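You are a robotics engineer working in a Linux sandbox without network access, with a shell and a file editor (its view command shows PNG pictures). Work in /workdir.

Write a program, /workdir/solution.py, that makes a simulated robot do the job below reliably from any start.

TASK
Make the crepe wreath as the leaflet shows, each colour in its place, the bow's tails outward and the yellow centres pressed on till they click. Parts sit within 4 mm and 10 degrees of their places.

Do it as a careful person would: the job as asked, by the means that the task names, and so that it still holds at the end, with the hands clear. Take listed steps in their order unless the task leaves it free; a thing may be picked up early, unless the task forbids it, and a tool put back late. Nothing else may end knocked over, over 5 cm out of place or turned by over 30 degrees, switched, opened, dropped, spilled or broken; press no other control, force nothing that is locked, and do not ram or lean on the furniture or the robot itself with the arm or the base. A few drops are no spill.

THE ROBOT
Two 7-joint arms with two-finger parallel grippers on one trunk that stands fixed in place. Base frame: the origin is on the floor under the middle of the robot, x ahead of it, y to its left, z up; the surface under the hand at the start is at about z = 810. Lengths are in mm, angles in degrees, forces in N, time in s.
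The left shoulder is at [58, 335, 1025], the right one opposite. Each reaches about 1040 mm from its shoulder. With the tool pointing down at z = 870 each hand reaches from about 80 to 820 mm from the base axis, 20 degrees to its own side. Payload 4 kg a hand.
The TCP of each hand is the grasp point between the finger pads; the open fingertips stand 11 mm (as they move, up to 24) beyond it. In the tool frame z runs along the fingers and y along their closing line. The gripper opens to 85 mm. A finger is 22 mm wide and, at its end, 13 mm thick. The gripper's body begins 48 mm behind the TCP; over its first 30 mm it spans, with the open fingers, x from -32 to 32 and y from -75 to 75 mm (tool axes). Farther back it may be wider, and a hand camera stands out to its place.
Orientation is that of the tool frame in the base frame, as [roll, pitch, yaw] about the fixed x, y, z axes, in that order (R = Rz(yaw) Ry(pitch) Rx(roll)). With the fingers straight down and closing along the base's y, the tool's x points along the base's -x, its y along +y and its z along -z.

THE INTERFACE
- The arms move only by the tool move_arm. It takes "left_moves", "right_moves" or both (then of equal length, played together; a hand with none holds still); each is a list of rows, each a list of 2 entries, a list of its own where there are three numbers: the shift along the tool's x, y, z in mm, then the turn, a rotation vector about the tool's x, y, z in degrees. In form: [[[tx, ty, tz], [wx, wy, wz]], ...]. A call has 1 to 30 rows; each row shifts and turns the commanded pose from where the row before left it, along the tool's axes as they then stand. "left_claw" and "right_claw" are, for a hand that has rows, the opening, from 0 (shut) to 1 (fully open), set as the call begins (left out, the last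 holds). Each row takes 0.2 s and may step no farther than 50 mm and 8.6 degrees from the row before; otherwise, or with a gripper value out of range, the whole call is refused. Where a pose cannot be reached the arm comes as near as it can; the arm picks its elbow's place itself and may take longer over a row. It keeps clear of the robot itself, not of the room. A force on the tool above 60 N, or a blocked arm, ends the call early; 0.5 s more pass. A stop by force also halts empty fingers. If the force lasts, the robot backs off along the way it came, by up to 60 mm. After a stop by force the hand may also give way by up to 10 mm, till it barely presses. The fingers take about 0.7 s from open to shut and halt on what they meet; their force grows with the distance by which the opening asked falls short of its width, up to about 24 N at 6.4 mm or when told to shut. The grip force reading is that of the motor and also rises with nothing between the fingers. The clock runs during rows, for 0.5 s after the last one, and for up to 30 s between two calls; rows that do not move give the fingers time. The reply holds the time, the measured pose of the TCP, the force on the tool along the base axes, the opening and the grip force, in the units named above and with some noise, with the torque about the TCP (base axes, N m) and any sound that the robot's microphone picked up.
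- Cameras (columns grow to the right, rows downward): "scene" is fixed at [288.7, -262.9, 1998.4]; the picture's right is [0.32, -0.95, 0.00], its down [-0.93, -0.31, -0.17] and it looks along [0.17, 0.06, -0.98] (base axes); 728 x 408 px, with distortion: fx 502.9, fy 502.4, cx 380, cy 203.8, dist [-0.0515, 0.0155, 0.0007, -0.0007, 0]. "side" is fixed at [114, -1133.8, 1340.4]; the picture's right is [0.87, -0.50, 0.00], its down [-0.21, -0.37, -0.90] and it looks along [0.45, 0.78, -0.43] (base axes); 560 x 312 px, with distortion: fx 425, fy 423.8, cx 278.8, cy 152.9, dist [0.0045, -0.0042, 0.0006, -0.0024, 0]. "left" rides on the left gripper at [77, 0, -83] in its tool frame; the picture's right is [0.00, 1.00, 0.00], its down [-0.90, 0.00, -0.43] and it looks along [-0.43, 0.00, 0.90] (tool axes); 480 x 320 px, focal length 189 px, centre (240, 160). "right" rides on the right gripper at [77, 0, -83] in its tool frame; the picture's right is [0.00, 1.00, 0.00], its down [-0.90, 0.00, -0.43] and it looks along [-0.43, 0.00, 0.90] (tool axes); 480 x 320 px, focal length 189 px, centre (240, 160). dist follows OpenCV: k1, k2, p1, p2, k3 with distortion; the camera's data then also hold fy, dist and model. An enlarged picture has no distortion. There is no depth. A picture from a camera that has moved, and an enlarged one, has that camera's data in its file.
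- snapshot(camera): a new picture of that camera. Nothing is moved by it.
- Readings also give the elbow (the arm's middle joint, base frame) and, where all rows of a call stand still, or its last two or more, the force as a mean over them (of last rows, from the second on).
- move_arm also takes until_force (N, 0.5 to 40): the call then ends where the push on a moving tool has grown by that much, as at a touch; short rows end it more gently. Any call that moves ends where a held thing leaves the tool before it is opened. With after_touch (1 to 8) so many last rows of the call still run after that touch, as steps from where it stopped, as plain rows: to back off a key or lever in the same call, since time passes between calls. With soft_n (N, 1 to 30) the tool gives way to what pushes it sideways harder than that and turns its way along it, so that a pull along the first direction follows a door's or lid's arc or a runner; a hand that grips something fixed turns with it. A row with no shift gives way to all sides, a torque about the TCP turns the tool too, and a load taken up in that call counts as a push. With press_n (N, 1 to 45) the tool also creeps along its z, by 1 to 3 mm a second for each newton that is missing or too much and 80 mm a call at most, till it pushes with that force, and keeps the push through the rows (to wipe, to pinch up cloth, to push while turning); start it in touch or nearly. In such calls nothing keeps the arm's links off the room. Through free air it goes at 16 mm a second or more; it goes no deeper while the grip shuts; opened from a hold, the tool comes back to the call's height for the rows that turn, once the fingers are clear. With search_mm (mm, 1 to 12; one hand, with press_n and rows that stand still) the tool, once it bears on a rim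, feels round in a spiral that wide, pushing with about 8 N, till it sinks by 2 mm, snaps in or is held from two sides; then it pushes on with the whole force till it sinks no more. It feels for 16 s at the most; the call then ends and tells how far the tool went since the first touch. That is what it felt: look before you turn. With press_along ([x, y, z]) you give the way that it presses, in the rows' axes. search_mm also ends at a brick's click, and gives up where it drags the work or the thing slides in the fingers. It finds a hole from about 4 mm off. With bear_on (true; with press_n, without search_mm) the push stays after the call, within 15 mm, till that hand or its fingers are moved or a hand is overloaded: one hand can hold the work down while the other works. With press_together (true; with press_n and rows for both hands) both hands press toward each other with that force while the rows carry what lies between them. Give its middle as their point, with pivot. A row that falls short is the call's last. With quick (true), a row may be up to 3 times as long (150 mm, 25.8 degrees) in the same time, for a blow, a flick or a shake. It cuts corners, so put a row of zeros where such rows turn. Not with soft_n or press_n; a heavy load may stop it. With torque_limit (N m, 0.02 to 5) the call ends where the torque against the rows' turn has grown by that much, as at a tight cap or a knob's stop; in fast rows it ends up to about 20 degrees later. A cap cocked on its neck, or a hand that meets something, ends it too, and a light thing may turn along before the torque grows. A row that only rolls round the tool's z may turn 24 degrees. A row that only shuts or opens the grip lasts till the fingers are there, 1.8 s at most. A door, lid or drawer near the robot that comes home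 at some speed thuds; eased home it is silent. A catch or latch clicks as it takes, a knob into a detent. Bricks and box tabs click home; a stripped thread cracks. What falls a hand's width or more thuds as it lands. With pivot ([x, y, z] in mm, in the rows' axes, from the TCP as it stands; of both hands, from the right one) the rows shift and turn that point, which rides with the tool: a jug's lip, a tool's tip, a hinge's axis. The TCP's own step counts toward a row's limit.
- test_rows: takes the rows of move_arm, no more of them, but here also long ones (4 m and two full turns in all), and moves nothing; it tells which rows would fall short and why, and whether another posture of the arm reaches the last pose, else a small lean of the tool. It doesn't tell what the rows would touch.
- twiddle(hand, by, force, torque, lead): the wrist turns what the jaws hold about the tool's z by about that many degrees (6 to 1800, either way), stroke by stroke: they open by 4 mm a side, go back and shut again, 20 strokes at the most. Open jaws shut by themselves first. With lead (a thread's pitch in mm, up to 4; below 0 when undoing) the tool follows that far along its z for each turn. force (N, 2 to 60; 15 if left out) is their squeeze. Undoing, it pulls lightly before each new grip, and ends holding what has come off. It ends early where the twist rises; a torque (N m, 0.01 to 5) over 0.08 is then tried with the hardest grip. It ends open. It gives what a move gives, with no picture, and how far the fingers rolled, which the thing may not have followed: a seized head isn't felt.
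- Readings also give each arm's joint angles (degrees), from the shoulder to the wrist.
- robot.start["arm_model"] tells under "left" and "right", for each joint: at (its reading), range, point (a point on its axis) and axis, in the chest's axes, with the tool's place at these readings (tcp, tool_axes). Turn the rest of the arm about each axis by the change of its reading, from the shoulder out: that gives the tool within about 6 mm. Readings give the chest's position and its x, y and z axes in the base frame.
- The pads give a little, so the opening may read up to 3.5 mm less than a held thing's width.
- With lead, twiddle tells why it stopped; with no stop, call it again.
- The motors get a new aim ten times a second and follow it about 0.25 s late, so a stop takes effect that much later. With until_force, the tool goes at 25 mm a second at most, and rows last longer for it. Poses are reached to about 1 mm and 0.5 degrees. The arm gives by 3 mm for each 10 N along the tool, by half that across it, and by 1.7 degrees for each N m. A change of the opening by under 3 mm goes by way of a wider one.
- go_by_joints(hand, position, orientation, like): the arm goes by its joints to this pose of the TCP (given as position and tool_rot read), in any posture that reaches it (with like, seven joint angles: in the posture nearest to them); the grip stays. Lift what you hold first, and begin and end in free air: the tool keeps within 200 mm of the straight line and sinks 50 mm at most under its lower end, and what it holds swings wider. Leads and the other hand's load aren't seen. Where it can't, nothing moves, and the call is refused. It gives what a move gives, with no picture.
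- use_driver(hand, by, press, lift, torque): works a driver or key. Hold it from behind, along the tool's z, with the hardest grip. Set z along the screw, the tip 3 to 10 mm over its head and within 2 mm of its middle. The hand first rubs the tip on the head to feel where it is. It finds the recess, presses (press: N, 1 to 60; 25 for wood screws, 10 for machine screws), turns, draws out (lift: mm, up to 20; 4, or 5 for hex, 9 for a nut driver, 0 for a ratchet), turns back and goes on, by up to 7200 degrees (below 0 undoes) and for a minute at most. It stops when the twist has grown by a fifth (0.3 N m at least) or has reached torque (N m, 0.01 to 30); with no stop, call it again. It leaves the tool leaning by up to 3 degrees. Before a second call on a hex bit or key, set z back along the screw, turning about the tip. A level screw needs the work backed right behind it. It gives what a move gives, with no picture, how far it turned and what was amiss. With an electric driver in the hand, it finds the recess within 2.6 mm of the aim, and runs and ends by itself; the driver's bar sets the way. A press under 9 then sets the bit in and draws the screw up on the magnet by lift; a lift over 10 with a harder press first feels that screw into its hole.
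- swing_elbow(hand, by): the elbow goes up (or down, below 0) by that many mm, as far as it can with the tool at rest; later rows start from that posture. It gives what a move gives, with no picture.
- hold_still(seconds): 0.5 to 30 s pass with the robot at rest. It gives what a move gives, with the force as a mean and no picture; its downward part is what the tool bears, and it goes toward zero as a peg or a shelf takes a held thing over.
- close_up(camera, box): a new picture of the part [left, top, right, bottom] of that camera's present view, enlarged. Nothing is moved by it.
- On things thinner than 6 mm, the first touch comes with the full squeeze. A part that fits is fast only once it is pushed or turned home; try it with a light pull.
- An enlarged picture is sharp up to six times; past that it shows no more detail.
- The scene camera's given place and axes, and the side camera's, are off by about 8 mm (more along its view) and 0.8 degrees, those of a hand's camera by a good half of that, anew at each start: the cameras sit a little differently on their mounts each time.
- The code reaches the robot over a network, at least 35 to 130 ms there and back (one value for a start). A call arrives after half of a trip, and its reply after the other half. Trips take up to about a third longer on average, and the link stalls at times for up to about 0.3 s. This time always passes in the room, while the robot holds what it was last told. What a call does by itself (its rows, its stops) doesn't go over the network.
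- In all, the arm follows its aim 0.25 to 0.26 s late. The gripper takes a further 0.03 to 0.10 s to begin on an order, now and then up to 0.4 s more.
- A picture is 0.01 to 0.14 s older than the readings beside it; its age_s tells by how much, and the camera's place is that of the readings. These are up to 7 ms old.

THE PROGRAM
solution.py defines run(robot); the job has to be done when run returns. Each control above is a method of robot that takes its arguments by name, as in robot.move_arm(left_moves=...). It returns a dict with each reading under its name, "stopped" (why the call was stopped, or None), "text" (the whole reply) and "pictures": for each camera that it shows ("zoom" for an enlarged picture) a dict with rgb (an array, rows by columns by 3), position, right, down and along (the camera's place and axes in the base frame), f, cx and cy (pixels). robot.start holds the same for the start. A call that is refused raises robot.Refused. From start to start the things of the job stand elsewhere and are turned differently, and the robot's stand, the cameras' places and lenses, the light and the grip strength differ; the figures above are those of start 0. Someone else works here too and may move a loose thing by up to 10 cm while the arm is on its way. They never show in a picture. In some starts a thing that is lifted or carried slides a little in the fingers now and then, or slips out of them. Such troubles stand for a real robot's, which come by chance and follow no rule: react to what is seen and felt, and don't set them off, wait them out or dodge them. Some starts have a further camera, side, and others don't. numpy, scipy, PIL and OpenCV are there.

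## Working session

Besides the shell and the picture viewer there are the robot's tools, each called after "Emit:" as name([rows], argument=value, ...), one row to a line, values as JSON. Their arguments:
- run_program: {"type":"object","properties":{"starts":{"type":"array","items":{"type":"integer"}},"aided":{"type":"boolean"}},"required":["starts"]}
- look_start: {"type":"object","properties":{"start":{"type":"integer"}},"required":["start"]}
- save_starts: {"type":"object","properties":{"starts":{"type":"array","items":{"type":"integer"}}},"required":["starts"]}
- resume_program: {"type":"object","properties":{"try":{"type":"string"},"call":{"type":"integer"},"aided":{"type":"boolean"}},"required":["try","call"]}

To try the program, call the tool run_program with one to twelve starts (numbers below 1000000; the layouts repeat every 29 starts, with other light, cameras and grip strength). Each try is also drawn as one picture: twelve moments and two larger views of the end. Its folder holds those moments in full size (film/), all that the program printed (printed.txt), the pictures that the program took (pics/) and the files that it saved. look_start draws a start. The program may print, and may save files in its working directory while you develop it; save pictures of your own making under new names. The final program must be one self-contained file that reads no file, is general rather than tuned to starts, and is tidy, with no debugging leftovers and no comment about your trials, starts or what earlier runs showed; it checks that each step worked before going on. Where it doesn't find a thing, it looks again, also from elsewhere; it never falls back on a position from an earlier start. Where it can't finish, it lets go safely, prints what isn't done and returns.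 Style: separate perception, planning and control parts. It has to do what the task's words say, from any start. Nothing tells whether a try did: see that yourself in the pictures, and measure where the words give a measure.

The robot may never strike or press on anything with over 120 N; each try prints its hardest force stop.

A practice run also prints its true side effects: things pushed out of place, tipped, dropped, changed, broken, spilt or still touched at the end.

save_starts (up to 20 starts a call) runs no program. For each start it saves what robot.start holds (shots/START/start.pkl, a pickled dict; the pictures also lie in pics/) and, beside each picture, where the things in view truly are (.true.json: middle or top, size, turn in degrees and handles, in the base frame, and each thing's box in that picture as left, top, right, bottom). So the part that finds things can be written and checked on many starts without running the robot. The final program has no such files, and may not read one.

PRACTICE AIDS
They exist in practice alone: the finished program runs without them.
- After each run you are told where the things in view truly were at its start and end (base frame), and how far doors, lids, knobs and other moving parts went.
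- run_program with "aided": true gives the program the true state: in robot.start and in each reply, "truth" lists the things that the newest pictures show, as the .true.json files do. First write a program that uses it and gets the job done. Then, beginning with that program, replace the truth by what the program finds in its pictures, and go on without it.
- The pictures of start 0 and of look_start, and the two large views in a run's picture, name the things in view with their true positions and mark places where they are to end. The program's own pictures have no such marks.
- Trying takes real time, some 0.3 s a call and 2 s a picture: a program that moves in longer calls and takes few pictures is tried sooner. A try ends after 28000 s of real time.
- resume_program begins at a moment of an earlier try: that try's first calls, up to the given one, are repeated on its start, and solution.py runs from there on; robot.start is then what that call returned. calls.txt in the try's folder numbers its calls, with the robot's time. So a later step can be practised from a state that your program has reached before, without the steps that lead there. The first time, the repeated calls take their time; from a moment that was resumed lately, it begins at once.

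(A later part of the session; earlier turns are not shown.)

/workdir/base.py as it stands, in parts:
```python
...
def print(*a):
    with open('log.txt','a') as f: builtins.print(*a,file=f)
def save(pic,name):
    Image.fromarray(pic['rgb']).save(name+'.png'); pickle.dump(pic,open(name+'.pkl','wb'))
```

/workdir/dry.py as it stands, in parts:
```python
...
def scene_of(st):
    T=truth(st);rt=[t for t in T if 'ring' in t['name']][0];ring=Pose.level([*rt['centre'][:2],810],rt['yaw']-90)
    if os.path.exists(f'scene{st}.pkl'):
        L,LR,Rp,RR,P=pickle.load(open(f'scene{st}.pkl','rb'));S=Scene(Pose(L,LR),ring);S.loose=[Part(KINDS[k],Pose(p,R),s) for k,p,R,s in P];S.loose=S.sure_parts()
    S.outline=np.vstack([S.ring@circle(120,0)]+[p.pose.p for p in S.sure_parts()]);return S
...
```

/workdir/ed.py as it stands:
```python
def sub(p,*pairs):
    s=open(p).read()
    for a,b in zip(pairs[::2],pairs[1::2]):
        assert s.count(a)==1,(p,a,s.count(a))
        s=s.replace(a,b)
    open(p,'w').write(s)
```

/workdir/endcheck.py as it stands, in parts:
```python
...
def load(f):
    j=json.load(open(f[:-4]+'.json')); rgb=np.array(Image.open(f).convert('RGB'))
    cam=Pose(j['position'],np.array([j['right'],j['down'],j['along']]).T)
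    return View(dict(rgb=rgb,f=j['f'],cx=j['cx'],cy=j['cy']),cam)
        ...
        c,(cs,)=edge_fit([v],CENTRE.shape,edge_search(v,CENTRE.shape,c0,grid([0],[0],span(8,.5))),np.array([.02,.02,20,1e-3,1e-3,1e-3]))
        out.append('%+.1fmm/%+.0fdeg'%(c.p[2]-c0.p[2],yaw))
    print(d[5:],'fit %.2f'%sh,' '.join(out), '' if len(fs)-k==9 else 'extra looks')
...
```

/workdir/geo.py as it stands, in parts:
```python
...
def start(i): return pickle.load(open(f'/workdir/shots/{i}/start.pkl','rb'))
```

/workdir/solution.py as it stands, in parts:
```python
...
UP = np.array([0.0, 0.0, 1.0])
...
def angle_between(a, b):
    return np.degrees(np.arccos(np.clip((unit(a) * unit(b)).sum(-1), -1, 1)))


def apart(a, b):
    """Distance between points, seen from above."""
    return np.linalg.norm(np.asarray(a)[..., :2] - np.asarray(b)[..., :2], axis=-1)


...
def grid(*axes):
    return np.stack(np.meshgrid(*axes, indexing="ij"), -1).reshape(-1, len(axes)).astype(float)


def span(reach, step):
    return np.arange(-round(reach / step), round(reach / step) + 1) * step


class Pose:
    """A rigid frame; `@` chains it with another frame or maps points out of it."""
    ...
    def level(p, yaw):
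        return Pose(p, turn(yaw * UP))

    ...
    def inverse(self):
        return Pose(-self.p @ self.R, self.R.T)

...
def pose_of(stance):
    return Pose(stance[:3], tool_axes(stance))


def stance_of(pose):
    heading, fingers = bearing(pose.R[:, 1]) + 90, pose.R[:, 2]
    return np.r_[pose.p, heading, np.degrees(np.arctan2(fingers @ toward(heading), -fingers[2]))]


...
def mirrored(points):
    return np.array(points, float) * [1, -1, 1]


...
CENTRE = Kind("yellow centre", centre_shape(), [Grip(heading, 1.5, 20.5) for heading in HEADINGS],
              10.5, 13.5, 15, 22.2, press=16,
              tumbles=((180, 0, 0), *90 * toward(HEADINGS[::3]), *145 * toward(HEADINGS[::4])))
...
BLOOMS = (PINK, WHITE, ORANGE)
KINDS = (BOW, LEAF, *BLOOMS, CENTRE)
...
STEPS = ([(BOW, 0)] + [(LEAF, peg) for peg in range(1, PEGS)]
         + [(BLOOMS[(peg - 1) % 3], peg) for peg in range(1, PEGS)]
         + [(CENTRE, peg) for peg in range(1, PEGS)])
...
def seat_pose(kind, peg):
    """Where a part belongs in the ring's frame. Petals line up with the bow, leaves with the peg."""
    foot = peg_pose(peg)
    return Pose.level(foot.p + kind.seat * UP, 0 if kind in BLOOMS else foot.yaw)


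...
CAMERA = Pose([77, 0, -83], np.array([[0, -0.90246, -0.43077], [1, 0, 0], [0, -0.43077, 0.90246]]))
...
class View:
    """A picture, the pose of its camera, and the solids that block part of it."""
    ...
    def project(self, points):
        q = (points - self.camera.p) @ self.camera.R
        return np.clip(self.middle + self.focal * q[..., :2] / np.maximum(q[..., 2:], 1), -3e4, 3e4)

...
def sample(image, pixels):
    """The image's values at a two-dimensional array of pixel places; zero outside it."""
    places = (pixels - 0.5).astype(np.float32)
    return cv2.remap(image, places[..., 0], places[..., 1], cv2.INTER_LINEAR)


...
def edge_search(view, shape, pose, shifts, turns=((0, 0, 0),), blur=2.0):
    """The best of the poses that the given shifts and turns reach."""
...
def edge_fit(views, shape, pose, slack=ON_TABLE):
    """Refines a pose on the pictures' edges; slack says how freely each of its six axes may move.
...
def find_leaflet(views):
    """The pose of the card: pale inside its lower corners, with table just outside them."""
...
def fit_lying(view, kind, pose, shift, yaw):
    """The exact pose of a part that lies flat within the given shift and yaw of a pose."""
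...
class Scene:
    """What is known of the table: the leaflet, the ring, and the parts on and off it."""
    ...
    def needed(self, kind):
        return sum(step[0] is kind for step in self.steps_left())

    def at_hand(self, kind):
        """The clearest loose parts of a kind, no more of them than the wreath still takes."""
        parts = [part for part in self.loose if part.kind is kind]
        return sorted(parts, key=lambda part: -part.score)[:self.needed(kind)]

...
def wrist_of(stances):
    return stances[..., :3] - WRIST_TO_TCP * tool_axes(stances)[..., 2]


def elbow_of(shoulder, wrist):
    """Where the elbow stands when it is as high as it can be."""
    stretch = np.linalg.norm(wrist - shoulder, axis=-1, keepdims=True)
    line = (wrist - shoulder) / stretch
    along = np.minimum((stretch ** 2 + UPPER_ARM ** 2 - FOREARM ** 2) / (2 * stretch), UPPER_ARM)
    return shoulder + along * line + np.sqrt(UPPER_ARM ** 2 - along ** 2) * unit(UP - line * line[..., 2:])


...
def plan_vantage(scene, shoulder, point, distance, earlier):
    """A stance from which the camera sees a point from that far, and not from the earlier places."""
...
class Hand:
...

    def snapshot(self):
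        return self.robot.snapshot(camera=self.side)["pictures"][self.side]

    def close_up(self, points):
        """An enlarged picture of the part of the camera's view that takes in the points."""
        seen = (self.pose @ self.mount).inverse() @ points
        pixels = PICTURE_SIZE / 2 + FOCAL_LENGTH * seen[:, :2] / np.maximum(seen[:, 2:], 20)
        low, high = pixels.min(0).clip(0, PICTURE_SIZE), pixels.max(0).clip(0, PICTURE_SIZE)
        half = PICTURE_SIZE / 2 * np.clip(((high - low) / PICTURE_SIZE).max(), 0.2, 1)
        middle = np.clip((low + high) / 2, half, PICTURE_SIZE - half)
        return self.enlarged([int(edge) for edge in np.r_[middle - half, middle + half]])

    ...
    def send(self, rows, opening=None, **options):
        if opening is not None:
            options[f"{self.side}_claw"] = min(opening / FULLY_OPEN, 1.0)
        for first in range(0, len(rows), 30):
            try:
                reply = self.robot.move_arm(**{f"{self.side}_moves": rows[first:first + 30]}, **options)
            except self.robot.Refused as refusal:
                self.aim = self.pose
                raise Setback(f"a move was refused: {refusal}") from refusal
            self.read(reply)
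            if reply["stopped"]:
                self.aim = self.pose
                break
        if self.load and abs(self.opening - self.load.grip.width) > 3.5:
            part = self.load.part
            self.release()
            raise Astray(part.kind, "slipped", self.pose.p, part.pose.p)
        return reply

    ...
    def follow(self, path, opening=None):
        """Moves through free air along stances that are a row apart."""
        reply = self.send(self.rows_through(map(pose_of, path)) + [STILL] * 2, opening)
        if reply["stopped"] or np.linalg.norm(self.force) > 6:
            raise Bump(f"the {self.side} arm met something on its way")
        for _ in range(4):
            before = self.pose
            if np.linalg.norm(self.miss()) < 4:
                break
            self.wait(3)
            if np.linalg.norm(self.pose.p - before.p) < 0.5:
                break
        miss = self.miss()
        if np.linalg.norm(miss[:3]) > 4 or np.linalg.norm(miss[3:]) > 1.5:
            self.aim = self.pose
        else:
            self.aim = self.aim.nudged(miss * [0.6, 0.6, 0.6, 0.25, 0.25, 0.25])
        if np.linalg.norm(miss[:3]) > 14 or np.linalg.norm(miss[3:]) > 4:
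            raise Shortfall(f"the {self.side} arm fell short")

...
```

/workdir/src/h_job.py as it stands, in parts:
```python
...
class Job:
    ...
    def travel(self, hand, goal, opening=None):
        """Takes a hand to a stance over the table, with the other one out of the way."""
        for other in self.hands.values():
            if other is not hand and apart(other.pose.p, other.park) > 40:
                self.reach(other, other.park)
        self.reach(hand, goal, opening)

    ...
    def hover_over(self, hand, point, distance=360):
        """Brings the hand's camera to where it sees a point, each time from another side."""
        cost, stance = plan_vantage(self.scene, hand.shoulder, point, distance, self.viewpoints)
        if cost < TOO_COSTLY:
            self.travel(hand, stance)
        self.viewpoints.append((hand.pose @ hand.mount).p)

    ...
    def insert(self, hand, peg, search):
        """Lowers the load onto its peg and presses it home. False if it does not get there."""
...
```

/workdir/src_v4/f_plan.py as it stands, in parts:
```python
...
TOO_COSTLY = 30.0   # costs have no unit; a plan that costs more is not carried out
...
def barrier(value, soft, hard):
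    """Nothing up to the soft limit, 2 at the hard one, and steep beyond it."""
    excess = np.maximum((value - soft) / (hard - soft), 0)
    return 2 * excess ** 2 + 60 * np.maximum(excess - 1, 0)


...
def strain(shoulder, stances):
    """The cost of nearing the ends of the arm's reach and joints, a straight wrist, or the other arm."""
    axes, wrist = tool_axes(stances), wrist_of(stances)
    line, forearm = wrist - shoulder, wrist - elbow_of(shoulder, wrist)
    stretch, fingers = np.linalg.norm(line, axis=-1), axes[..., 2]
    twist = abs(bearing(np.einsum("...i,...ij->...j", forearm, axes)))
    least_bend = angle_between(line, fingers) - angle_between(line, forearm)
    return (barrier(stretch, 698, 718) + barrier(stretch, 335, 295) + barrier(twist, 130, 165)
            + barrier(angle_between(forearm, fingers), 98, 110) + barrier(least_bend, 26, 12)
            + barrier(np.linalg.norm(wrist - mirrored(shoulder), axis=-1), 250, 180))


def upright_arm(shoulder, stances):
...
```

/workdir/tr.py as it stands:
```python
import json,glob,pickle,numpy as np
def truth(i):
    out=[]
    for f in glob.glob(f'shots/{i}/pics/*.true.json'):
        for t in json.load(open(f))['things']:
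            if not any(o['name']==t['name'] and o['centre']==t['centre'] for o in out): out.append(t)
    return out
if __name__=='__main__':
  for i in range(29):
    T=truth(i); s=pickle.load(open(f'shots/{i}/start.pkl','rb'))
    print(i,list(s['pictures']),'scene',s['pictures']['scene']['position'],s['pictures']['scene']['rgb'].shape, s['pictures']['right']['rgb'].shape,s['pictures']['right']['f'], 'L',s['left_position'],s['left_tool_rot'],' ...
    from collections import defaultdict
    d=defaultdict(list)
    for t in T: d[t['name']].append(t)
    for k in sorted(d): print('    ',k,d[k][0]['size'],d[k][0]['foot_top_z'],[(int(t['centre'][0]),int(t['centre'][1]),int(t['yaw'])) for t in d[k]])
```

View /workdir/m.png

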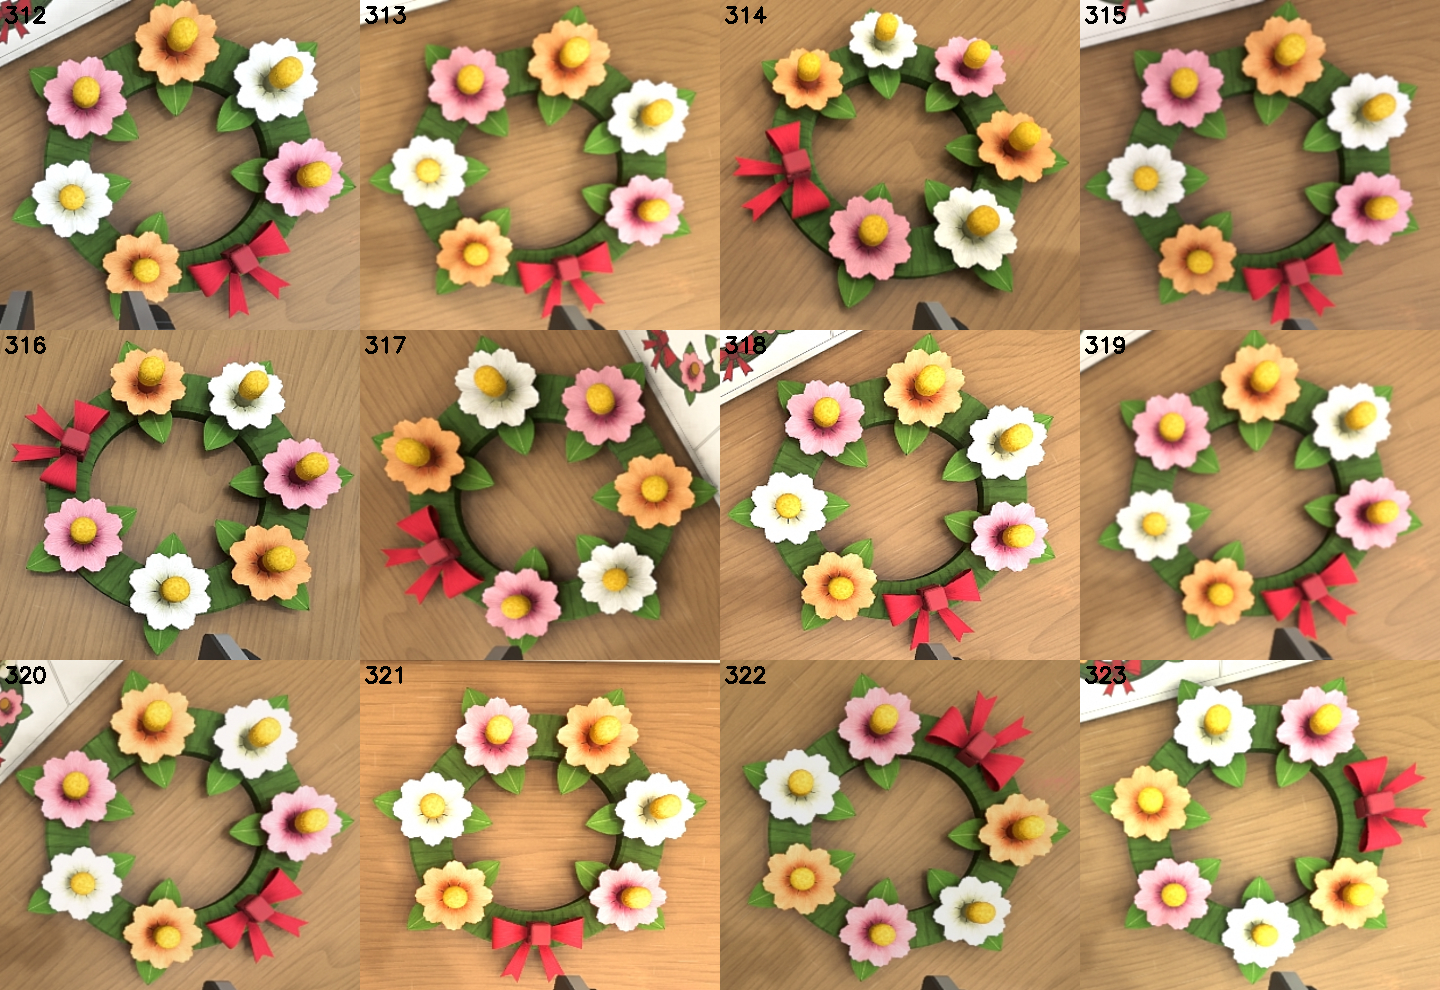

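```bash
cd /workdir; cat > misses.py <<'EOF'
import sys,re,glob,json,numpy as np,cv2
from PIL import Image
from solution import *
def load(f):
    j=json.load(open(f[:-4]+'.json')); rgb=np.array(Image.open(f).convert('RGB'))
    return View(dict(rgb=rgb,f=j['f'],cx=j['cx'],cy=j['cy']),Pose(j['position'],np.array([j['right'],j['down'],j['along']]).T))
rows=[]
for d in sys.argv[1:]:
    fs=sorted(glob.glob(f'runs/{d}/pics/*.png'),key=lambda f:int(f.split('/')[-1].split('_')[0]))
    fs=[f for f in fs if '000_' not in f]
    L=[l.split() for l in open(f'runs/{d}/calls.txt')]; L=[l for l in L if l and l[0].isdigit()]
    s=''.join({'move_arm':'m','snapshot':'S','close_up':'z'}.get(l[3],'e') for l in L)
    idx=[i for i,c in enumerate(s) if c in 'Sz']; assert len(idx)==len(fs),(len(idx),len(fs))
    F=dict(zip(idx,fs))
    for m in re.finditer(r'S(m+z){3}',s):
        if m.start()>40 and re.search(r'Sz+m+$',s[:m.start()]):
            snaps=[i for i in idx if s[i]=='S' and i<=m.start()]
            before,after=load(F[snaps[-3]]),load(F[snaps[-1]])
            tcp=(before.camera@CAMERA.inverse())@[0,0,90]
            P=grid(tcp[0]+span(130,1)[::-1],tcp[1]+span(130,1)[::-1],[816]).reshape(261,261,3)
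            t=[sample(v.rgb,v.project(P)).clip(0,255).astype(np.uint8) for v in (before,after)]
            for x in t: cv2.drawMarker(x,(130,130),(0,0,255),0,10)
            cv2.putText(t[0],d[-3:]+' before',(4,18),0,.6,(0,0,255),2); cv2.putText(t[1],'after',(4,18),0,.6,(0,0,255),2); rows.append(np.hstack(t))
while len(rows)%3: rows.append(rows[0]*0)
Image.fromarray(np.vstack([np.hstack(rows[i:i+3]) for i in range(0,len(rows),3)])).save('m2.png')
EOF
python misses.py 024_start312 024_start315 024_start318 024_start319 024_start320 024_start322
python - <<'EOF'
from ed import sub
sub('/workdir/endcheck.py',"        out.append(","        if abs(c.p[2]-c0.p[2])>2.5: print('   odd',peg,f,'bloom share %.2f centre %.2f'%(bs,cs),'slant %.0f'%angle_between(v.camera.p-c.p,UP))\n        out.append(")
EOF
python endcheck.py 024_start316 024_start321
```

```text
   odd 1 runs/024_start316/pics/400_zoom.png bloom share 0.73 centre 0.59 slant 30
   odd 2 runs/024_start316/pics/423_zoom.png bloom share 0.73 centre 0.49 slant 30
024_start316 fit 0.71 +5.1mm/-1deg +5.1mm/-1deg +0.3mm/+1deg -0.3mm/-0deg +0.9mm/+2deg +1.2mm/+1deg 
   odd 6 runs/024_start321/pics/629_zoom.png bloom share 0.70 centre 0.33 slant 23
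024_start321 fit 0.47 -0.4mm/+1deg +0.4mm/-1deg +1.3mm/+0deg -0.0mm/+0deg +0.6mm/-0deg +6.8mm/-0deg 
```

View /workdir/m2.png

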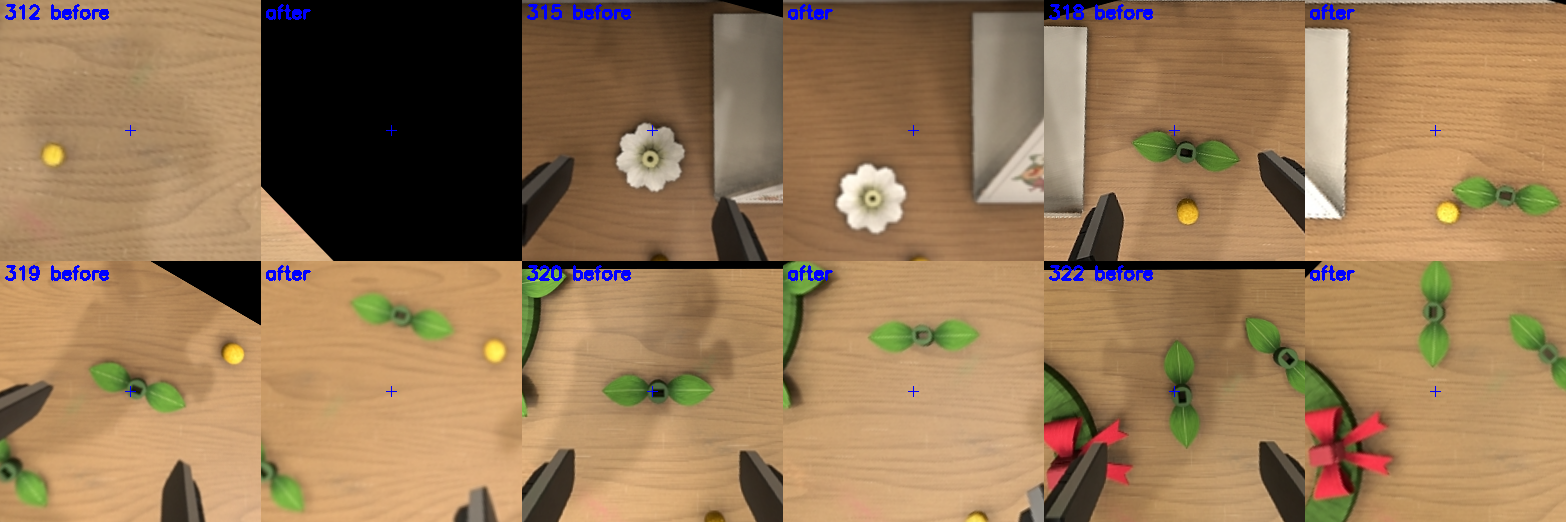

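```bash
cd /workdir; cat > seq.py <<'EOF'
import sys,glob,numpy as np,cv2
from PIL import Image
def pics(d):
    fs=sorted(glob.glob(f'runs/{d}/pics/*.png'),key=lambda f:int(f.split('/')[-1].split('_')[0])); fs=[f for f in fs if '000_' not in f]
    L=[l.split() for l in open(f'runs/{d}/calls.txt')]; L=[l for l in L if l and l[0].isdigit()]
    s=''.join({'move_arm':'m','snapshot':'S','close_up':'z','go_by_joints':'J'}.get(l[3],'e') for l in L)
    return s,dict(zip([i for i,c in enumerate(s) if c in 'Sz'],fs)),L
if __name__=='__main__':
    tiles=[]
    for a in sys.argv[1:]:
        d,lo,hi,*kinds=a.split(':'); s,F,L=pics(d)
        for i in F:
            if int(lo)<=i<=int(hi) and (not kinds or s[i] in kinds[0]):
                t=cv2.resize(np.array(Image.open(F[i]).convert('RGB')),(300,200),interpolation=cv2.INTER_AREA); cv2.putText(t,f'{d[-3:]} {i} {L[i][1]}s {F[i].split("_")[-1][0]}',(4,16),0,.5,(0,0,255),2); tiles.append(t)
    while len(tiles)%5: tiles.append(tiles[0]*0)
    Image.fromarray(np.vstack([np.hstack(tiles[i:i+5]) for i in range(0,len(tiles),5)])).save('m2.png')
EOF
python - <<'EOF'
import sys; sys.path.insert(0,'/workdir')
import os; os.chdir('/workdir')
from seq import pics
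for d,lo,hi in (('024_start312',230,345),('024_start322',40,260)):
    s,F,L=pics(d)
    for k in range(lo,hi,60): print(d,k,L[k][1],s[k:k+60])
s,F,L=pics('024_start316'); print([(i,f[-12:]) for i,f in F.items() if '423' in f or '400' in f])
s,F,L=pics('024_start312'); print([(i,L[i][1],s[i]) for i in range(262,314)])
EOF
```

```text
024_start312 230 421.1 mmmmmzmSmmmzmmzmzmmmmmmmmmmzmSmmmmmmmmSzmSmzmmmmmJmmmmmmmSmS
024_start312 290 545.8 mSmSmmSmSmSmSmmJmSzmSmmmzmmzmzmmmmmmmmmmmmmmzmSmmmzmmzmzmmmm
024_start322 40 108.0 mzmmmmmmmmzmSzmmmmmmmmSzmSmzmzmzmSmmmzmmzmzmmmmmmmmmmmmmmmzm
024_start322 100 222.5 SzmmmzmmzmzmmmmmmmmmmmmmzmSzmmmzmmzmzmmmmmmmmmmmzmSzmmmzmmmz
024_start322 160 316.5 mzmmmmmmmmzmSzmmmzmmzmzmmmmmmmmmmmmzmmSzmmmmmmSzmSmmJmzmzmzm
024_start322 220 444.9 SmmmzmmzmzmmmmmmmmmmzmSmmmzmmzmzmmmmmmmmmmzmmmSmmmzmmzmmzmmm
[(356, '400_zoom.png'), (378, '423_zoom.png')]
[(262, '474.7', 'm'), (263, '476.4', 'm'), (264, '477.4', 'm'), (265, '478.4', 'm'), (266, '479.9', 'm'), (267, '483.0', 'm'), (268, '483.1', 'S'), (269, '489.7', 'z'), (270, '492.9', 'm'), (271, '493.0', 'S'), (272, '499.0', 'm'), (273, '499.2', 'z'), (274, '506.9', 'm'), (275, '508.1', 'm'), (276, '509.4', 'm'), (277, '510.6', 'm'), (278, '515.1', 'm'), (279, '523.1', 'J'), (280, '529.0', 'm'), (281, '530.2', 'm'), (282, '531.5', 'm'), (283, '532.5', 'm'), (284, '533.5', 'm'), (285, '537.9', 'm'), (286, '541.5', 'm'), (287, '541.6', 'S'), (288, '543.3', 'm'), (289, '543.5', 'S'), (290, '545.8', 'm'), (291, '546.0', 'S'), (292, '549.4', 'm'), (293, '549.5', 'S'), (294, '551.7', 'm'), (295, '555.2', 'm'), (296, '555.3', 'S'), (297, '557.1', 'm'), (298, '557.2', 'S'), (299, '559.5', 'm'), (300, '559.7', 'S'), (301, '563.0', 'm'), (302, '563.1', 'S'), (303, '596.2', 'm'), (304, '599.3', 'm'), (305, '602.4',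 'J'), (306, '605.5', 'm'), (307, '605.7', 'S'), (308, '610.0', 'z'), (309, '643.2', 'm'), (310, '643.4', 'S'), (311, '646.2', 'm'), (312, '650.3', 'm'), (313, '652.2', 'm')]
```

```bash
cd /workdir; python seq.py 024_start312:258:274 024_start322:196:219 024_start316:356:356 024_start316:378:378; python - <<'EOF'
import json,numpy as np,sys
sys.path.insert(0,'/workdir')
from solution import *
from seq import pics
np.set_printoptions(suppress=True,precision=0)
for d,lo,hi in (('024_start312',258,312),('024_start322',196,219)):
    s,F,L=pics(d)
    for i in F:
        if lo<=i<=hi and not 287<i<303:
            j=json.load(open(F[i][:-4]+'.json')); c=Pose(j['position'],np.array([j['right'],j['down'],j['along']]).T)
            print(d[-3:],i,F[i].split('_')[-1][0],stance_of(c@CAMERA.inverse()))
EOF
```

```text
312 259 r [ 335. -237.  908.   15.   -0.]
312 268 r [ 514. -110. 1027.  -30.   20.]
312 269 z [ 514. -110. 1027.  -30.   20.]
312 271 r [ 346.  -56. 1019.  -60.   32.]
312 273 z [ 428. -283.  973.   90.   32.]
312 287 l [ 403.   99. 1189.    0.   35.]
312 307 r [ 583. -375. 1027.   60.   20.]
312 308 z [ 583. -375. 1027.   60.   20.]
312 310 r [ 345. -162.  910.   15.   -0.]
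322 198 r [ 329. -445.  902.   15.    0.]
322 199 z [ 329. -445.  902.   15.    0.]
322 206 r [ 436.  -45. 1027.  -45.   20.]
322 207 z [ 436.  -45. 1027.  -45.   20.]
322 209 r [ 344. -621. 1019.   60.   32.]
322 214 z [ 446. -406.  996.  240.   20.]
322 216 z [ 374. -278.  944.  -75.   44.]
322 218 z [ 304. -589.  972.   45.   32.]
```

View /workdir/m2.png

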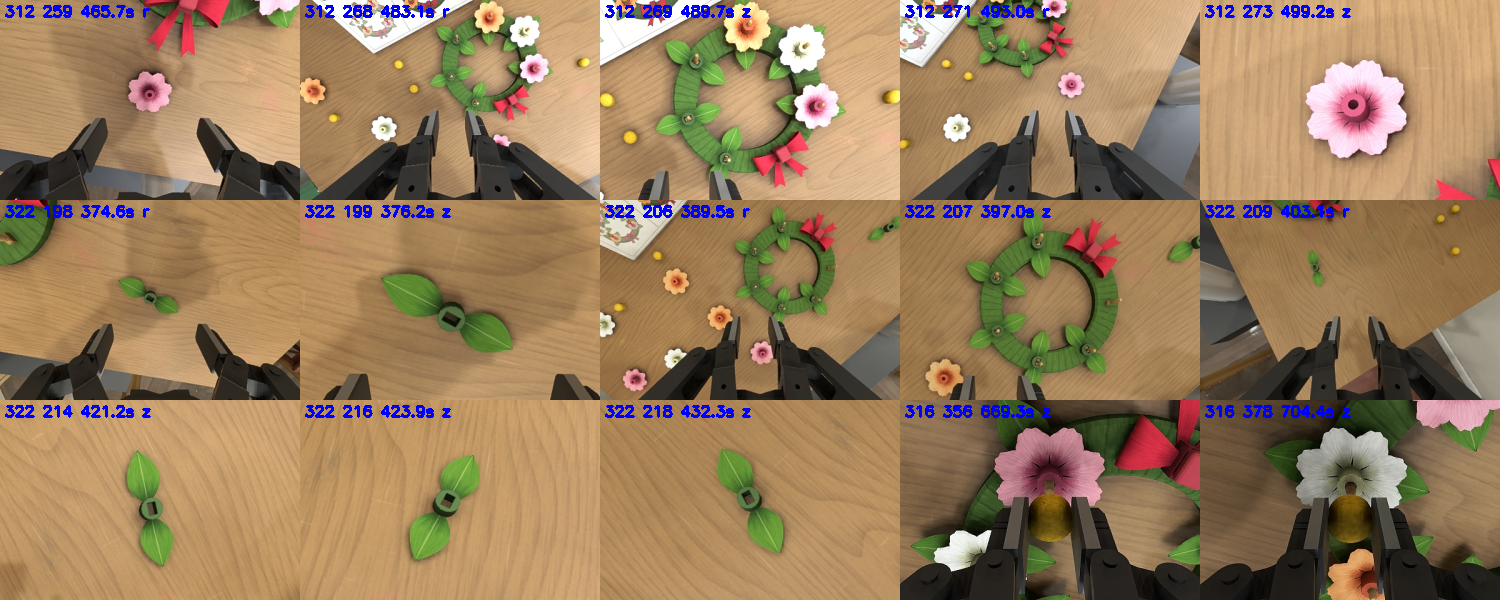

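```bash
cd /workdir; cat > t20.py <<'EOF'
import json,glob,re,numpy as np
from PIL import Image
from solution import *
from seq import pics
np.set_printoptions(suppress=True,precision=0,linewidth=200)
def load(f):
    j=json.load(open(f[:-4]+'.json')); rgb=np.array(Image.open(f).convert('RGB'))
    return View(dict(rgb=rgb,f=j['f'],cx=j['cx'],cy=j['cy']),Pose(j['position'],np.array([j['right'],j['down'],j['along']]).T))
s,F,L=pics('024_start316'); ring=Pose.level([391,-331,810],-7)
for peg,i in ((1,356),(2,378)):
    v=load(F[min(k for k in F if k>i)]); kind=BLOOMS[peg-1]
    b,bs=fit_lying(v,kind,ring@seat_pose(kind,peg),12,12); b=edge_fit([v],kind.shape[:3],b,np.array([5,5,5,1e-3,1e-3,5]))[0]
    c0=Pose(b.p+(CENTRE.seat-kind.seat)*UP)
    c,(cs,)=edge_fit([v],CENTRE.shape,edge_search(v,CENTRE.shape,c0,grid([0],[0],span(8,.5))),np.array([.02,.02,20,1e-3,1e-3,1e-3]))
    print('316 peg',peg,'%.1f mm'%(c.p[2]-c0.p[2]),'shares %.2f %.2f'%(bs,cs))
s,F,L=pics('024_start312')
sc=Scene(); sc.ring=Pose.level([551,-244,810],-179); sc.mounted={k:0. for k in STEPS[:10]}
sc.leaflet=find_leaflet([load(F[i]) for i in sorted(F) if s[i]=='S'][:2])[1]
sh=np.array([58,-335,1025.]); c,st=plan_vantage(sc,sh,np.array([345,-162,825.]),290,[load(F[271]).camera.p,load(F[273]).camera.p])
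print(c,st,'wrist',wrist_of(st),'elbow',elbow_of(sh,wrist_of(st)))
R=[];Sf=[]
for f in glob.glob('runs/0[12]*/log.txt'):
    last=None
    for l in open(f):
        m=re.search(r'#\d+ move (\w) \d+ .*?\[([^\]]*)\] F',l)
        if m:
            st=np.array(m[2].split(),float); sg=1 if m[1]=='r' else -1; w=wrist_of(st)*[1,sg,1]; last=w,st; R.append(w)
        if 'fell short' in l and 'SETBACK' in l: Sf.append((f[5:-8],l.split()[0],l.split()[2],*last))
R=np.array(R); print(len(R))
for x in Sf[-14:]: print(*x)
for y in range(-400,300,70):
    k=(R[:,1]>=y)&(R[:,1]<y+70)
    if k.any(): print(y,k.sum(),'min x',R[k][np.argsort(R[k,0])[:3]].tolist().__repr__()[:0],*R[k][np.argsort(R[k,0])[[0,min(5,k.sum()-1)]]])
EOF
python t20.py
```

```text
316 peg 1 -0.2 mm shares 0.82 1.00
316 peg 2 1.1 mm shares 0.83 1.00
1.8406349778278985 [219. -45. 944. 345.  44.] wrist [  12.   11. 1166.] elbow [  37. -179. 1415.]
29961
018_start18 2293 set_down [ 597.  -72. 1217.] [601. -68. 907.  45.   1.]
018_start18 2296 set_down [ 596.  -71. 1217.] [600. -67. 907.  45.   1.]
018_start18 2298 set_down [ 596.  -70. 1216.] [600. -66. 907.  45.   1.]
018_start0 208 locate [ 402.  -31. 1287.] [511. -26. 998.   3.  21.]
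018_start23 2284 locate [ 470.  -39. 1287.] [ 536. -121.  996.  -51.   20.]
018_start23 2568 locate [ 470.  -39. 1286.] [ 534. -123.  995.  -53.   20.]
018_start23 2804 locate [ 469.  -39. 1286.] [ 533. -122.  995.  -53.   20.]
018_start23 3053 locate [ 474.  -39. 1288.] [ 537. -123.  997.  -53.   20.]
018_start23 3304 locate [ 436.  -33. 1286.] [ 518. -101.  996.  -40.   20.]
018_start23 3551 locate [ 471.  -37. 1286.] [ 535. -123.  996.  -53.   20.]
020_start0 202 set_down [  79.  224. 1068.] [ 332. -155.  904.   15.   58.]
014_start28 165 pick [ 326. -593. 1218.] [ 326. -594.  909.  -38.    0.]
014_start28 170 pick [ 327. -594. 1218.] [ 327. -595.  909.  -38.    0.]
014_start28 175 pick [ 327. -595. 1218.] [ 327. -596.  909.  -38.    0.]
-400 2499 min x  [ 174. -381. 1393.] [ 238. -357. 1284.]
-330 4481 min x  [ 174. -278. 1395.] [ 227. -313. 1394.]
-260 5211 min x  [ 156. -230. 1395.] [ 189. -237. 1318.]
-190 3651 min x  [ 143. -175. 1357.] [ 173. -139. 1363.]
-120 2580 min x  [ 164. -115. 1359.] [ 172. -114. 1364.]
-50 1373 min x  [  80.   17. 1167.] [ 120.   -7. 1166.]
20 1677 min x  [  40.   61. 1167.] [  78.   21. 1166.]
90 1544 min x  [ 100.   98. 1279.] [ 147.  147. 1167.]
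160 466 min x  [  46.  199. 1071.] [  79.  224. 1067.]
230 66 min x  [  78.  231. 1073.] [ 170.  293. 1203.]
```

```bash
cd /workdir; cp solution.py solution_024.py; python dry.py 0 8 21 24 26 > a.txt 2>&1; cat > e4.py <<'EOF'
from ed import sub
sub('src/f_plan.py', '''a straight wrist, or the other arm."""''', '''a straight wrist, or the robot's body."""''',
'''            + barrier(np.linalg.norm(wrist - mirrored(shoulder), axis=-1), 250, 180))
''', '''            + barrier(np.linalg.norm(wrist - mirrored(shoulder), axis=-1), 250, 180)
            + barrier(apart(wrist, UP), 130, 70))
''')
sub('src/h_job.py', '''        cost, stance = plan_vantage(self.scene, hand.shoulder, point, distance, self.viewpoints)
        if cost < TOO_COSTLY:
            self.travel(hand, stance)
''', '''        shunned = list(self.viewpoints)
        for _ in range(3):
            cost, stance = plan_vantage(self.scene, hand.shoulder, point, distance, shunned)
            shunned.append((pose_of(stance) @ hand.mount).p)
            with suppress(Shortfall):
                if cost < TOO_COSTLY:
                    self.travel(hand, stance)
                break
''')
EOF
python e4.py; ./build.sh final; awk 'length>110' solution.py; python t20.py | sed -n 3p; python dry.py 0 8 21 24 26 > b.txt 2>&1; diff <(sed 's/ [0-9]*s$//' a.txt) <(sed 's/ [0-9]*s$//' b.txt) && echo same plans; rm -rf src_v5; cp -r src src_v5
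```

```text
2175 solution.py
2.2508003000242613 [254. -16. 944. 330.  44.] wrist [  68.   91. 1166.] elbow [  63. -128. 1391.]
12c12
<   File "/workdir/_all.py", line 1225, in plan_pick
---
>   File "/workdir/_all.py", line 1226, in plan_pick
```

```bash
cd /workdir; cat b.txt | cut -c1-200; cat dry.py; ls scene*.pkl
```

```text
0 [0. 0. 0.] bo0rt0c1 le1rt0c0 le2rt0c0 ye3rt16c2>> le3rt0c0 le4rt16c2 le5lt8c1 le6rt16c2 pi1rt0c1 wh2rt0c1 or3rt0c1 pi4lt16c2 wh5lt0c1 or6lt0c1 ye1rt0c0 ye2rt0c0 ye3rt0c0 ye4rt0c0 ye5lt0c0 ye6rt16c3 
8 [0. 0. 0.] bo0rt24c3 le1rt0c0 le2rt8c1 le3rt16c1 le4rt16c2 le5rt8c1 le6rt32c4 pi1rt0c1 wh2rt8c1 or3rt16c2 pi4rt16c2 wh5rt8c2 or6lt24c3 ye1rt0c0 ye2rt8c0 ye3rt16c1 ye4rt16c2 ye5lt24c2 ye6lt55c13> ye6
21 [1. 1. 1.] bo0rt0c2 le1rt0c0 le2rt0c0 le3rt0c0 le4rt0c0 le5rt16c1 le6rt32c4> le6rt0c0 pi1lt0c1 wh2lt0c1 or3rt0c1 pi4rt0c1 wh5rt0c1 or6lt16c2 ye1rt0c0 ye2rt0c0 ye3rt0c0 ye4rt0c0 ye5rt8c0 ye6lt0c0 19
24 [1. 1. 1.] bo0rt0c1 le1rt0c0 le2rt8c2 le3rt8c3 le4rt0c0 le5rt0c0 le6rt24c2> le6rt0c0 pi1lt0c1 wh2lt0c1 or3lt8c1 pi4lt16c2 wh5rt0c1 or6lt8c1 ye1rt0c0 ye2lt0c0 ye3lt8c0 ye4rt0c0 ye5rt8c0 ye6rt16c2 15
Traceback (most recent call last):
  File "/workdir/dry.py", line 34, in <module>
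    for st in sys.argv[1:]: dry(int(st))
                            ~~~^^^^^^^^^
  File "/workdir/dry.py", line 23, in dry
    P=plan_pick(S,SH,SH,sg[:1],None) if sg else plan_pick(S,SH,SH,bl or S.at_hand(kind),peg)
                                                ~~~~~~~~~^^^^^^^^^^^^^^^^^^^^^^^^^^^^^^^^^^^
  File "/workdir/_all.py", line 1226, in plan_pick
    kind = parts[0].kind
           ~~~~~^^^
IndexError: list index out of range
# dry run of the planner on true layouts
from dev import *
import _all,time,sys
from tr import truth
from t7 import NAME
SH={'left':np.array([58,335,1025.]),'right':np.array([58,-335,1025.])}
def scene_of(st):
    T=truth(st);rt=[t for t in T if 'ring' in t['name']][0];ring=Pose.level([*rt['centre'][:2],810],rt['yaw']-90)
    if os.path.exists(f'scene{st}.pkl'):
        L,LR,Rp,RR,P=pickle.load(open(f'scene{st}.pkl','rb'));S=Scene(Pose(L,LR),ring);S.loose=[Part(KINDS[k],Pose(p,R),s) for k,p,R,s in P];S.loose=S.sure_parts()
    S.outline=np.vstack([S.ring@circle(120,0)]+[p.pose.p for p in S.sure_parts()]);return S
def dry(st):
    S=scene_of(st);at={s:np.array([290,500*g,1140,15*g,0.]) for s,g in (('left',1),('right',-1))};park=dict(at);out=[];t0=time.time()
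    def go(side,goal):
        worst=0
        for o,g in [(o,park[o]) for o in at if o!=side and apart(at[o],park[o])>40]+[(side,goal)]:
            c,p=plan_route(SH[o],at[o],g,Obstacles(S),hand_spheres(40));at[o]=g;worst=max(worst,c)
        return worst
    v=[plan_vantage(S,SH['right'],S.ring.p,d,[])[0] for d in (290,340,420)]
    for kind,peg in STEPS:
        for it in range(5):
            bl=in_the_way(S,kind,peg);sg=[p for p in bl if p.kind is not kind or len(bl)>1]
            P=plan_pick(S,SH,SH,sg[:1],None) if sg else plan_pick(S,SH,SH,bl or S.at_hand(kind),peg)
            w=go(P.side,moved(P.stance,70*UP));S.loose.remove(P.part);g=stance_of(P.part.pose.inverse()@pose_of(P.stance))[None]
            tag=f"{P.part.kind.name[:2]}{peg}{P.side[0]}t{P.stance[4]:.0f}c{P.cost:.0f}"
            if P.onward:
                s=plan_laying(S,SH[P.side],P.part,pose_of(g[0]).inverse(),P.stance[:3],SH[P.onward]);w=max(w,go(P.side,moved(s,64*UP)));q=pose_of(s)@pose_of(g[0]).inverse()
                P.part.pose=Pose.level(q.p,q.yaw);P.part.moves+=1;S.loose.append(P.part);out.append(tag+('>>' if sg else '>')+(f'!{w:.0f}' if w>5 else ''))
            else:
                c,s,l=plan_seats(S,SH[P.side],kind,peg,g);b=best_of(c);w=max(w,go(P.side,l[b]));w=max(w,go(P.side,moved(s[b],(50-kind.seat)*UP)));S.mounted[kind,peg]=0.;out.append(tag+(f'!{w:.0f}' if w>5 else ''));break
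        else: out.append('STUCK');break
    print(st,np.round(v),' '.join(out),'%.0fs'%(time.time()-t0),flush=True)
if __name__=='__main__':
    for st in sys.argv[1:]: dry(int(st))
scene0.pkl
scene14.pkl
scene15.pkl
scene17.pkl
scene21.pkl
scene24.pkl
scene26.pkl
scene3.pkl
scene8.pkl
scene9.pkl
```

```bash
cd /workdir; python - <<'EOF'
from dry import *
S=scene_of(26); print({k.name:(len(S.at_hand(k)),S.needed(k)) for k in KINDS})
EOF
cmp solution.py <(cat src/[a-y]_*.py) && echo "solution.py is the clean build"
```

```text
{'bow': (1, 1), 'leaf pair': (5, 6), 'pink bloom': (2, 2), 'white bloom': (2, 2), 'orange bloom': (2, 2), 'yellow centre': (6, 6)}
solution.py is the clean build
```

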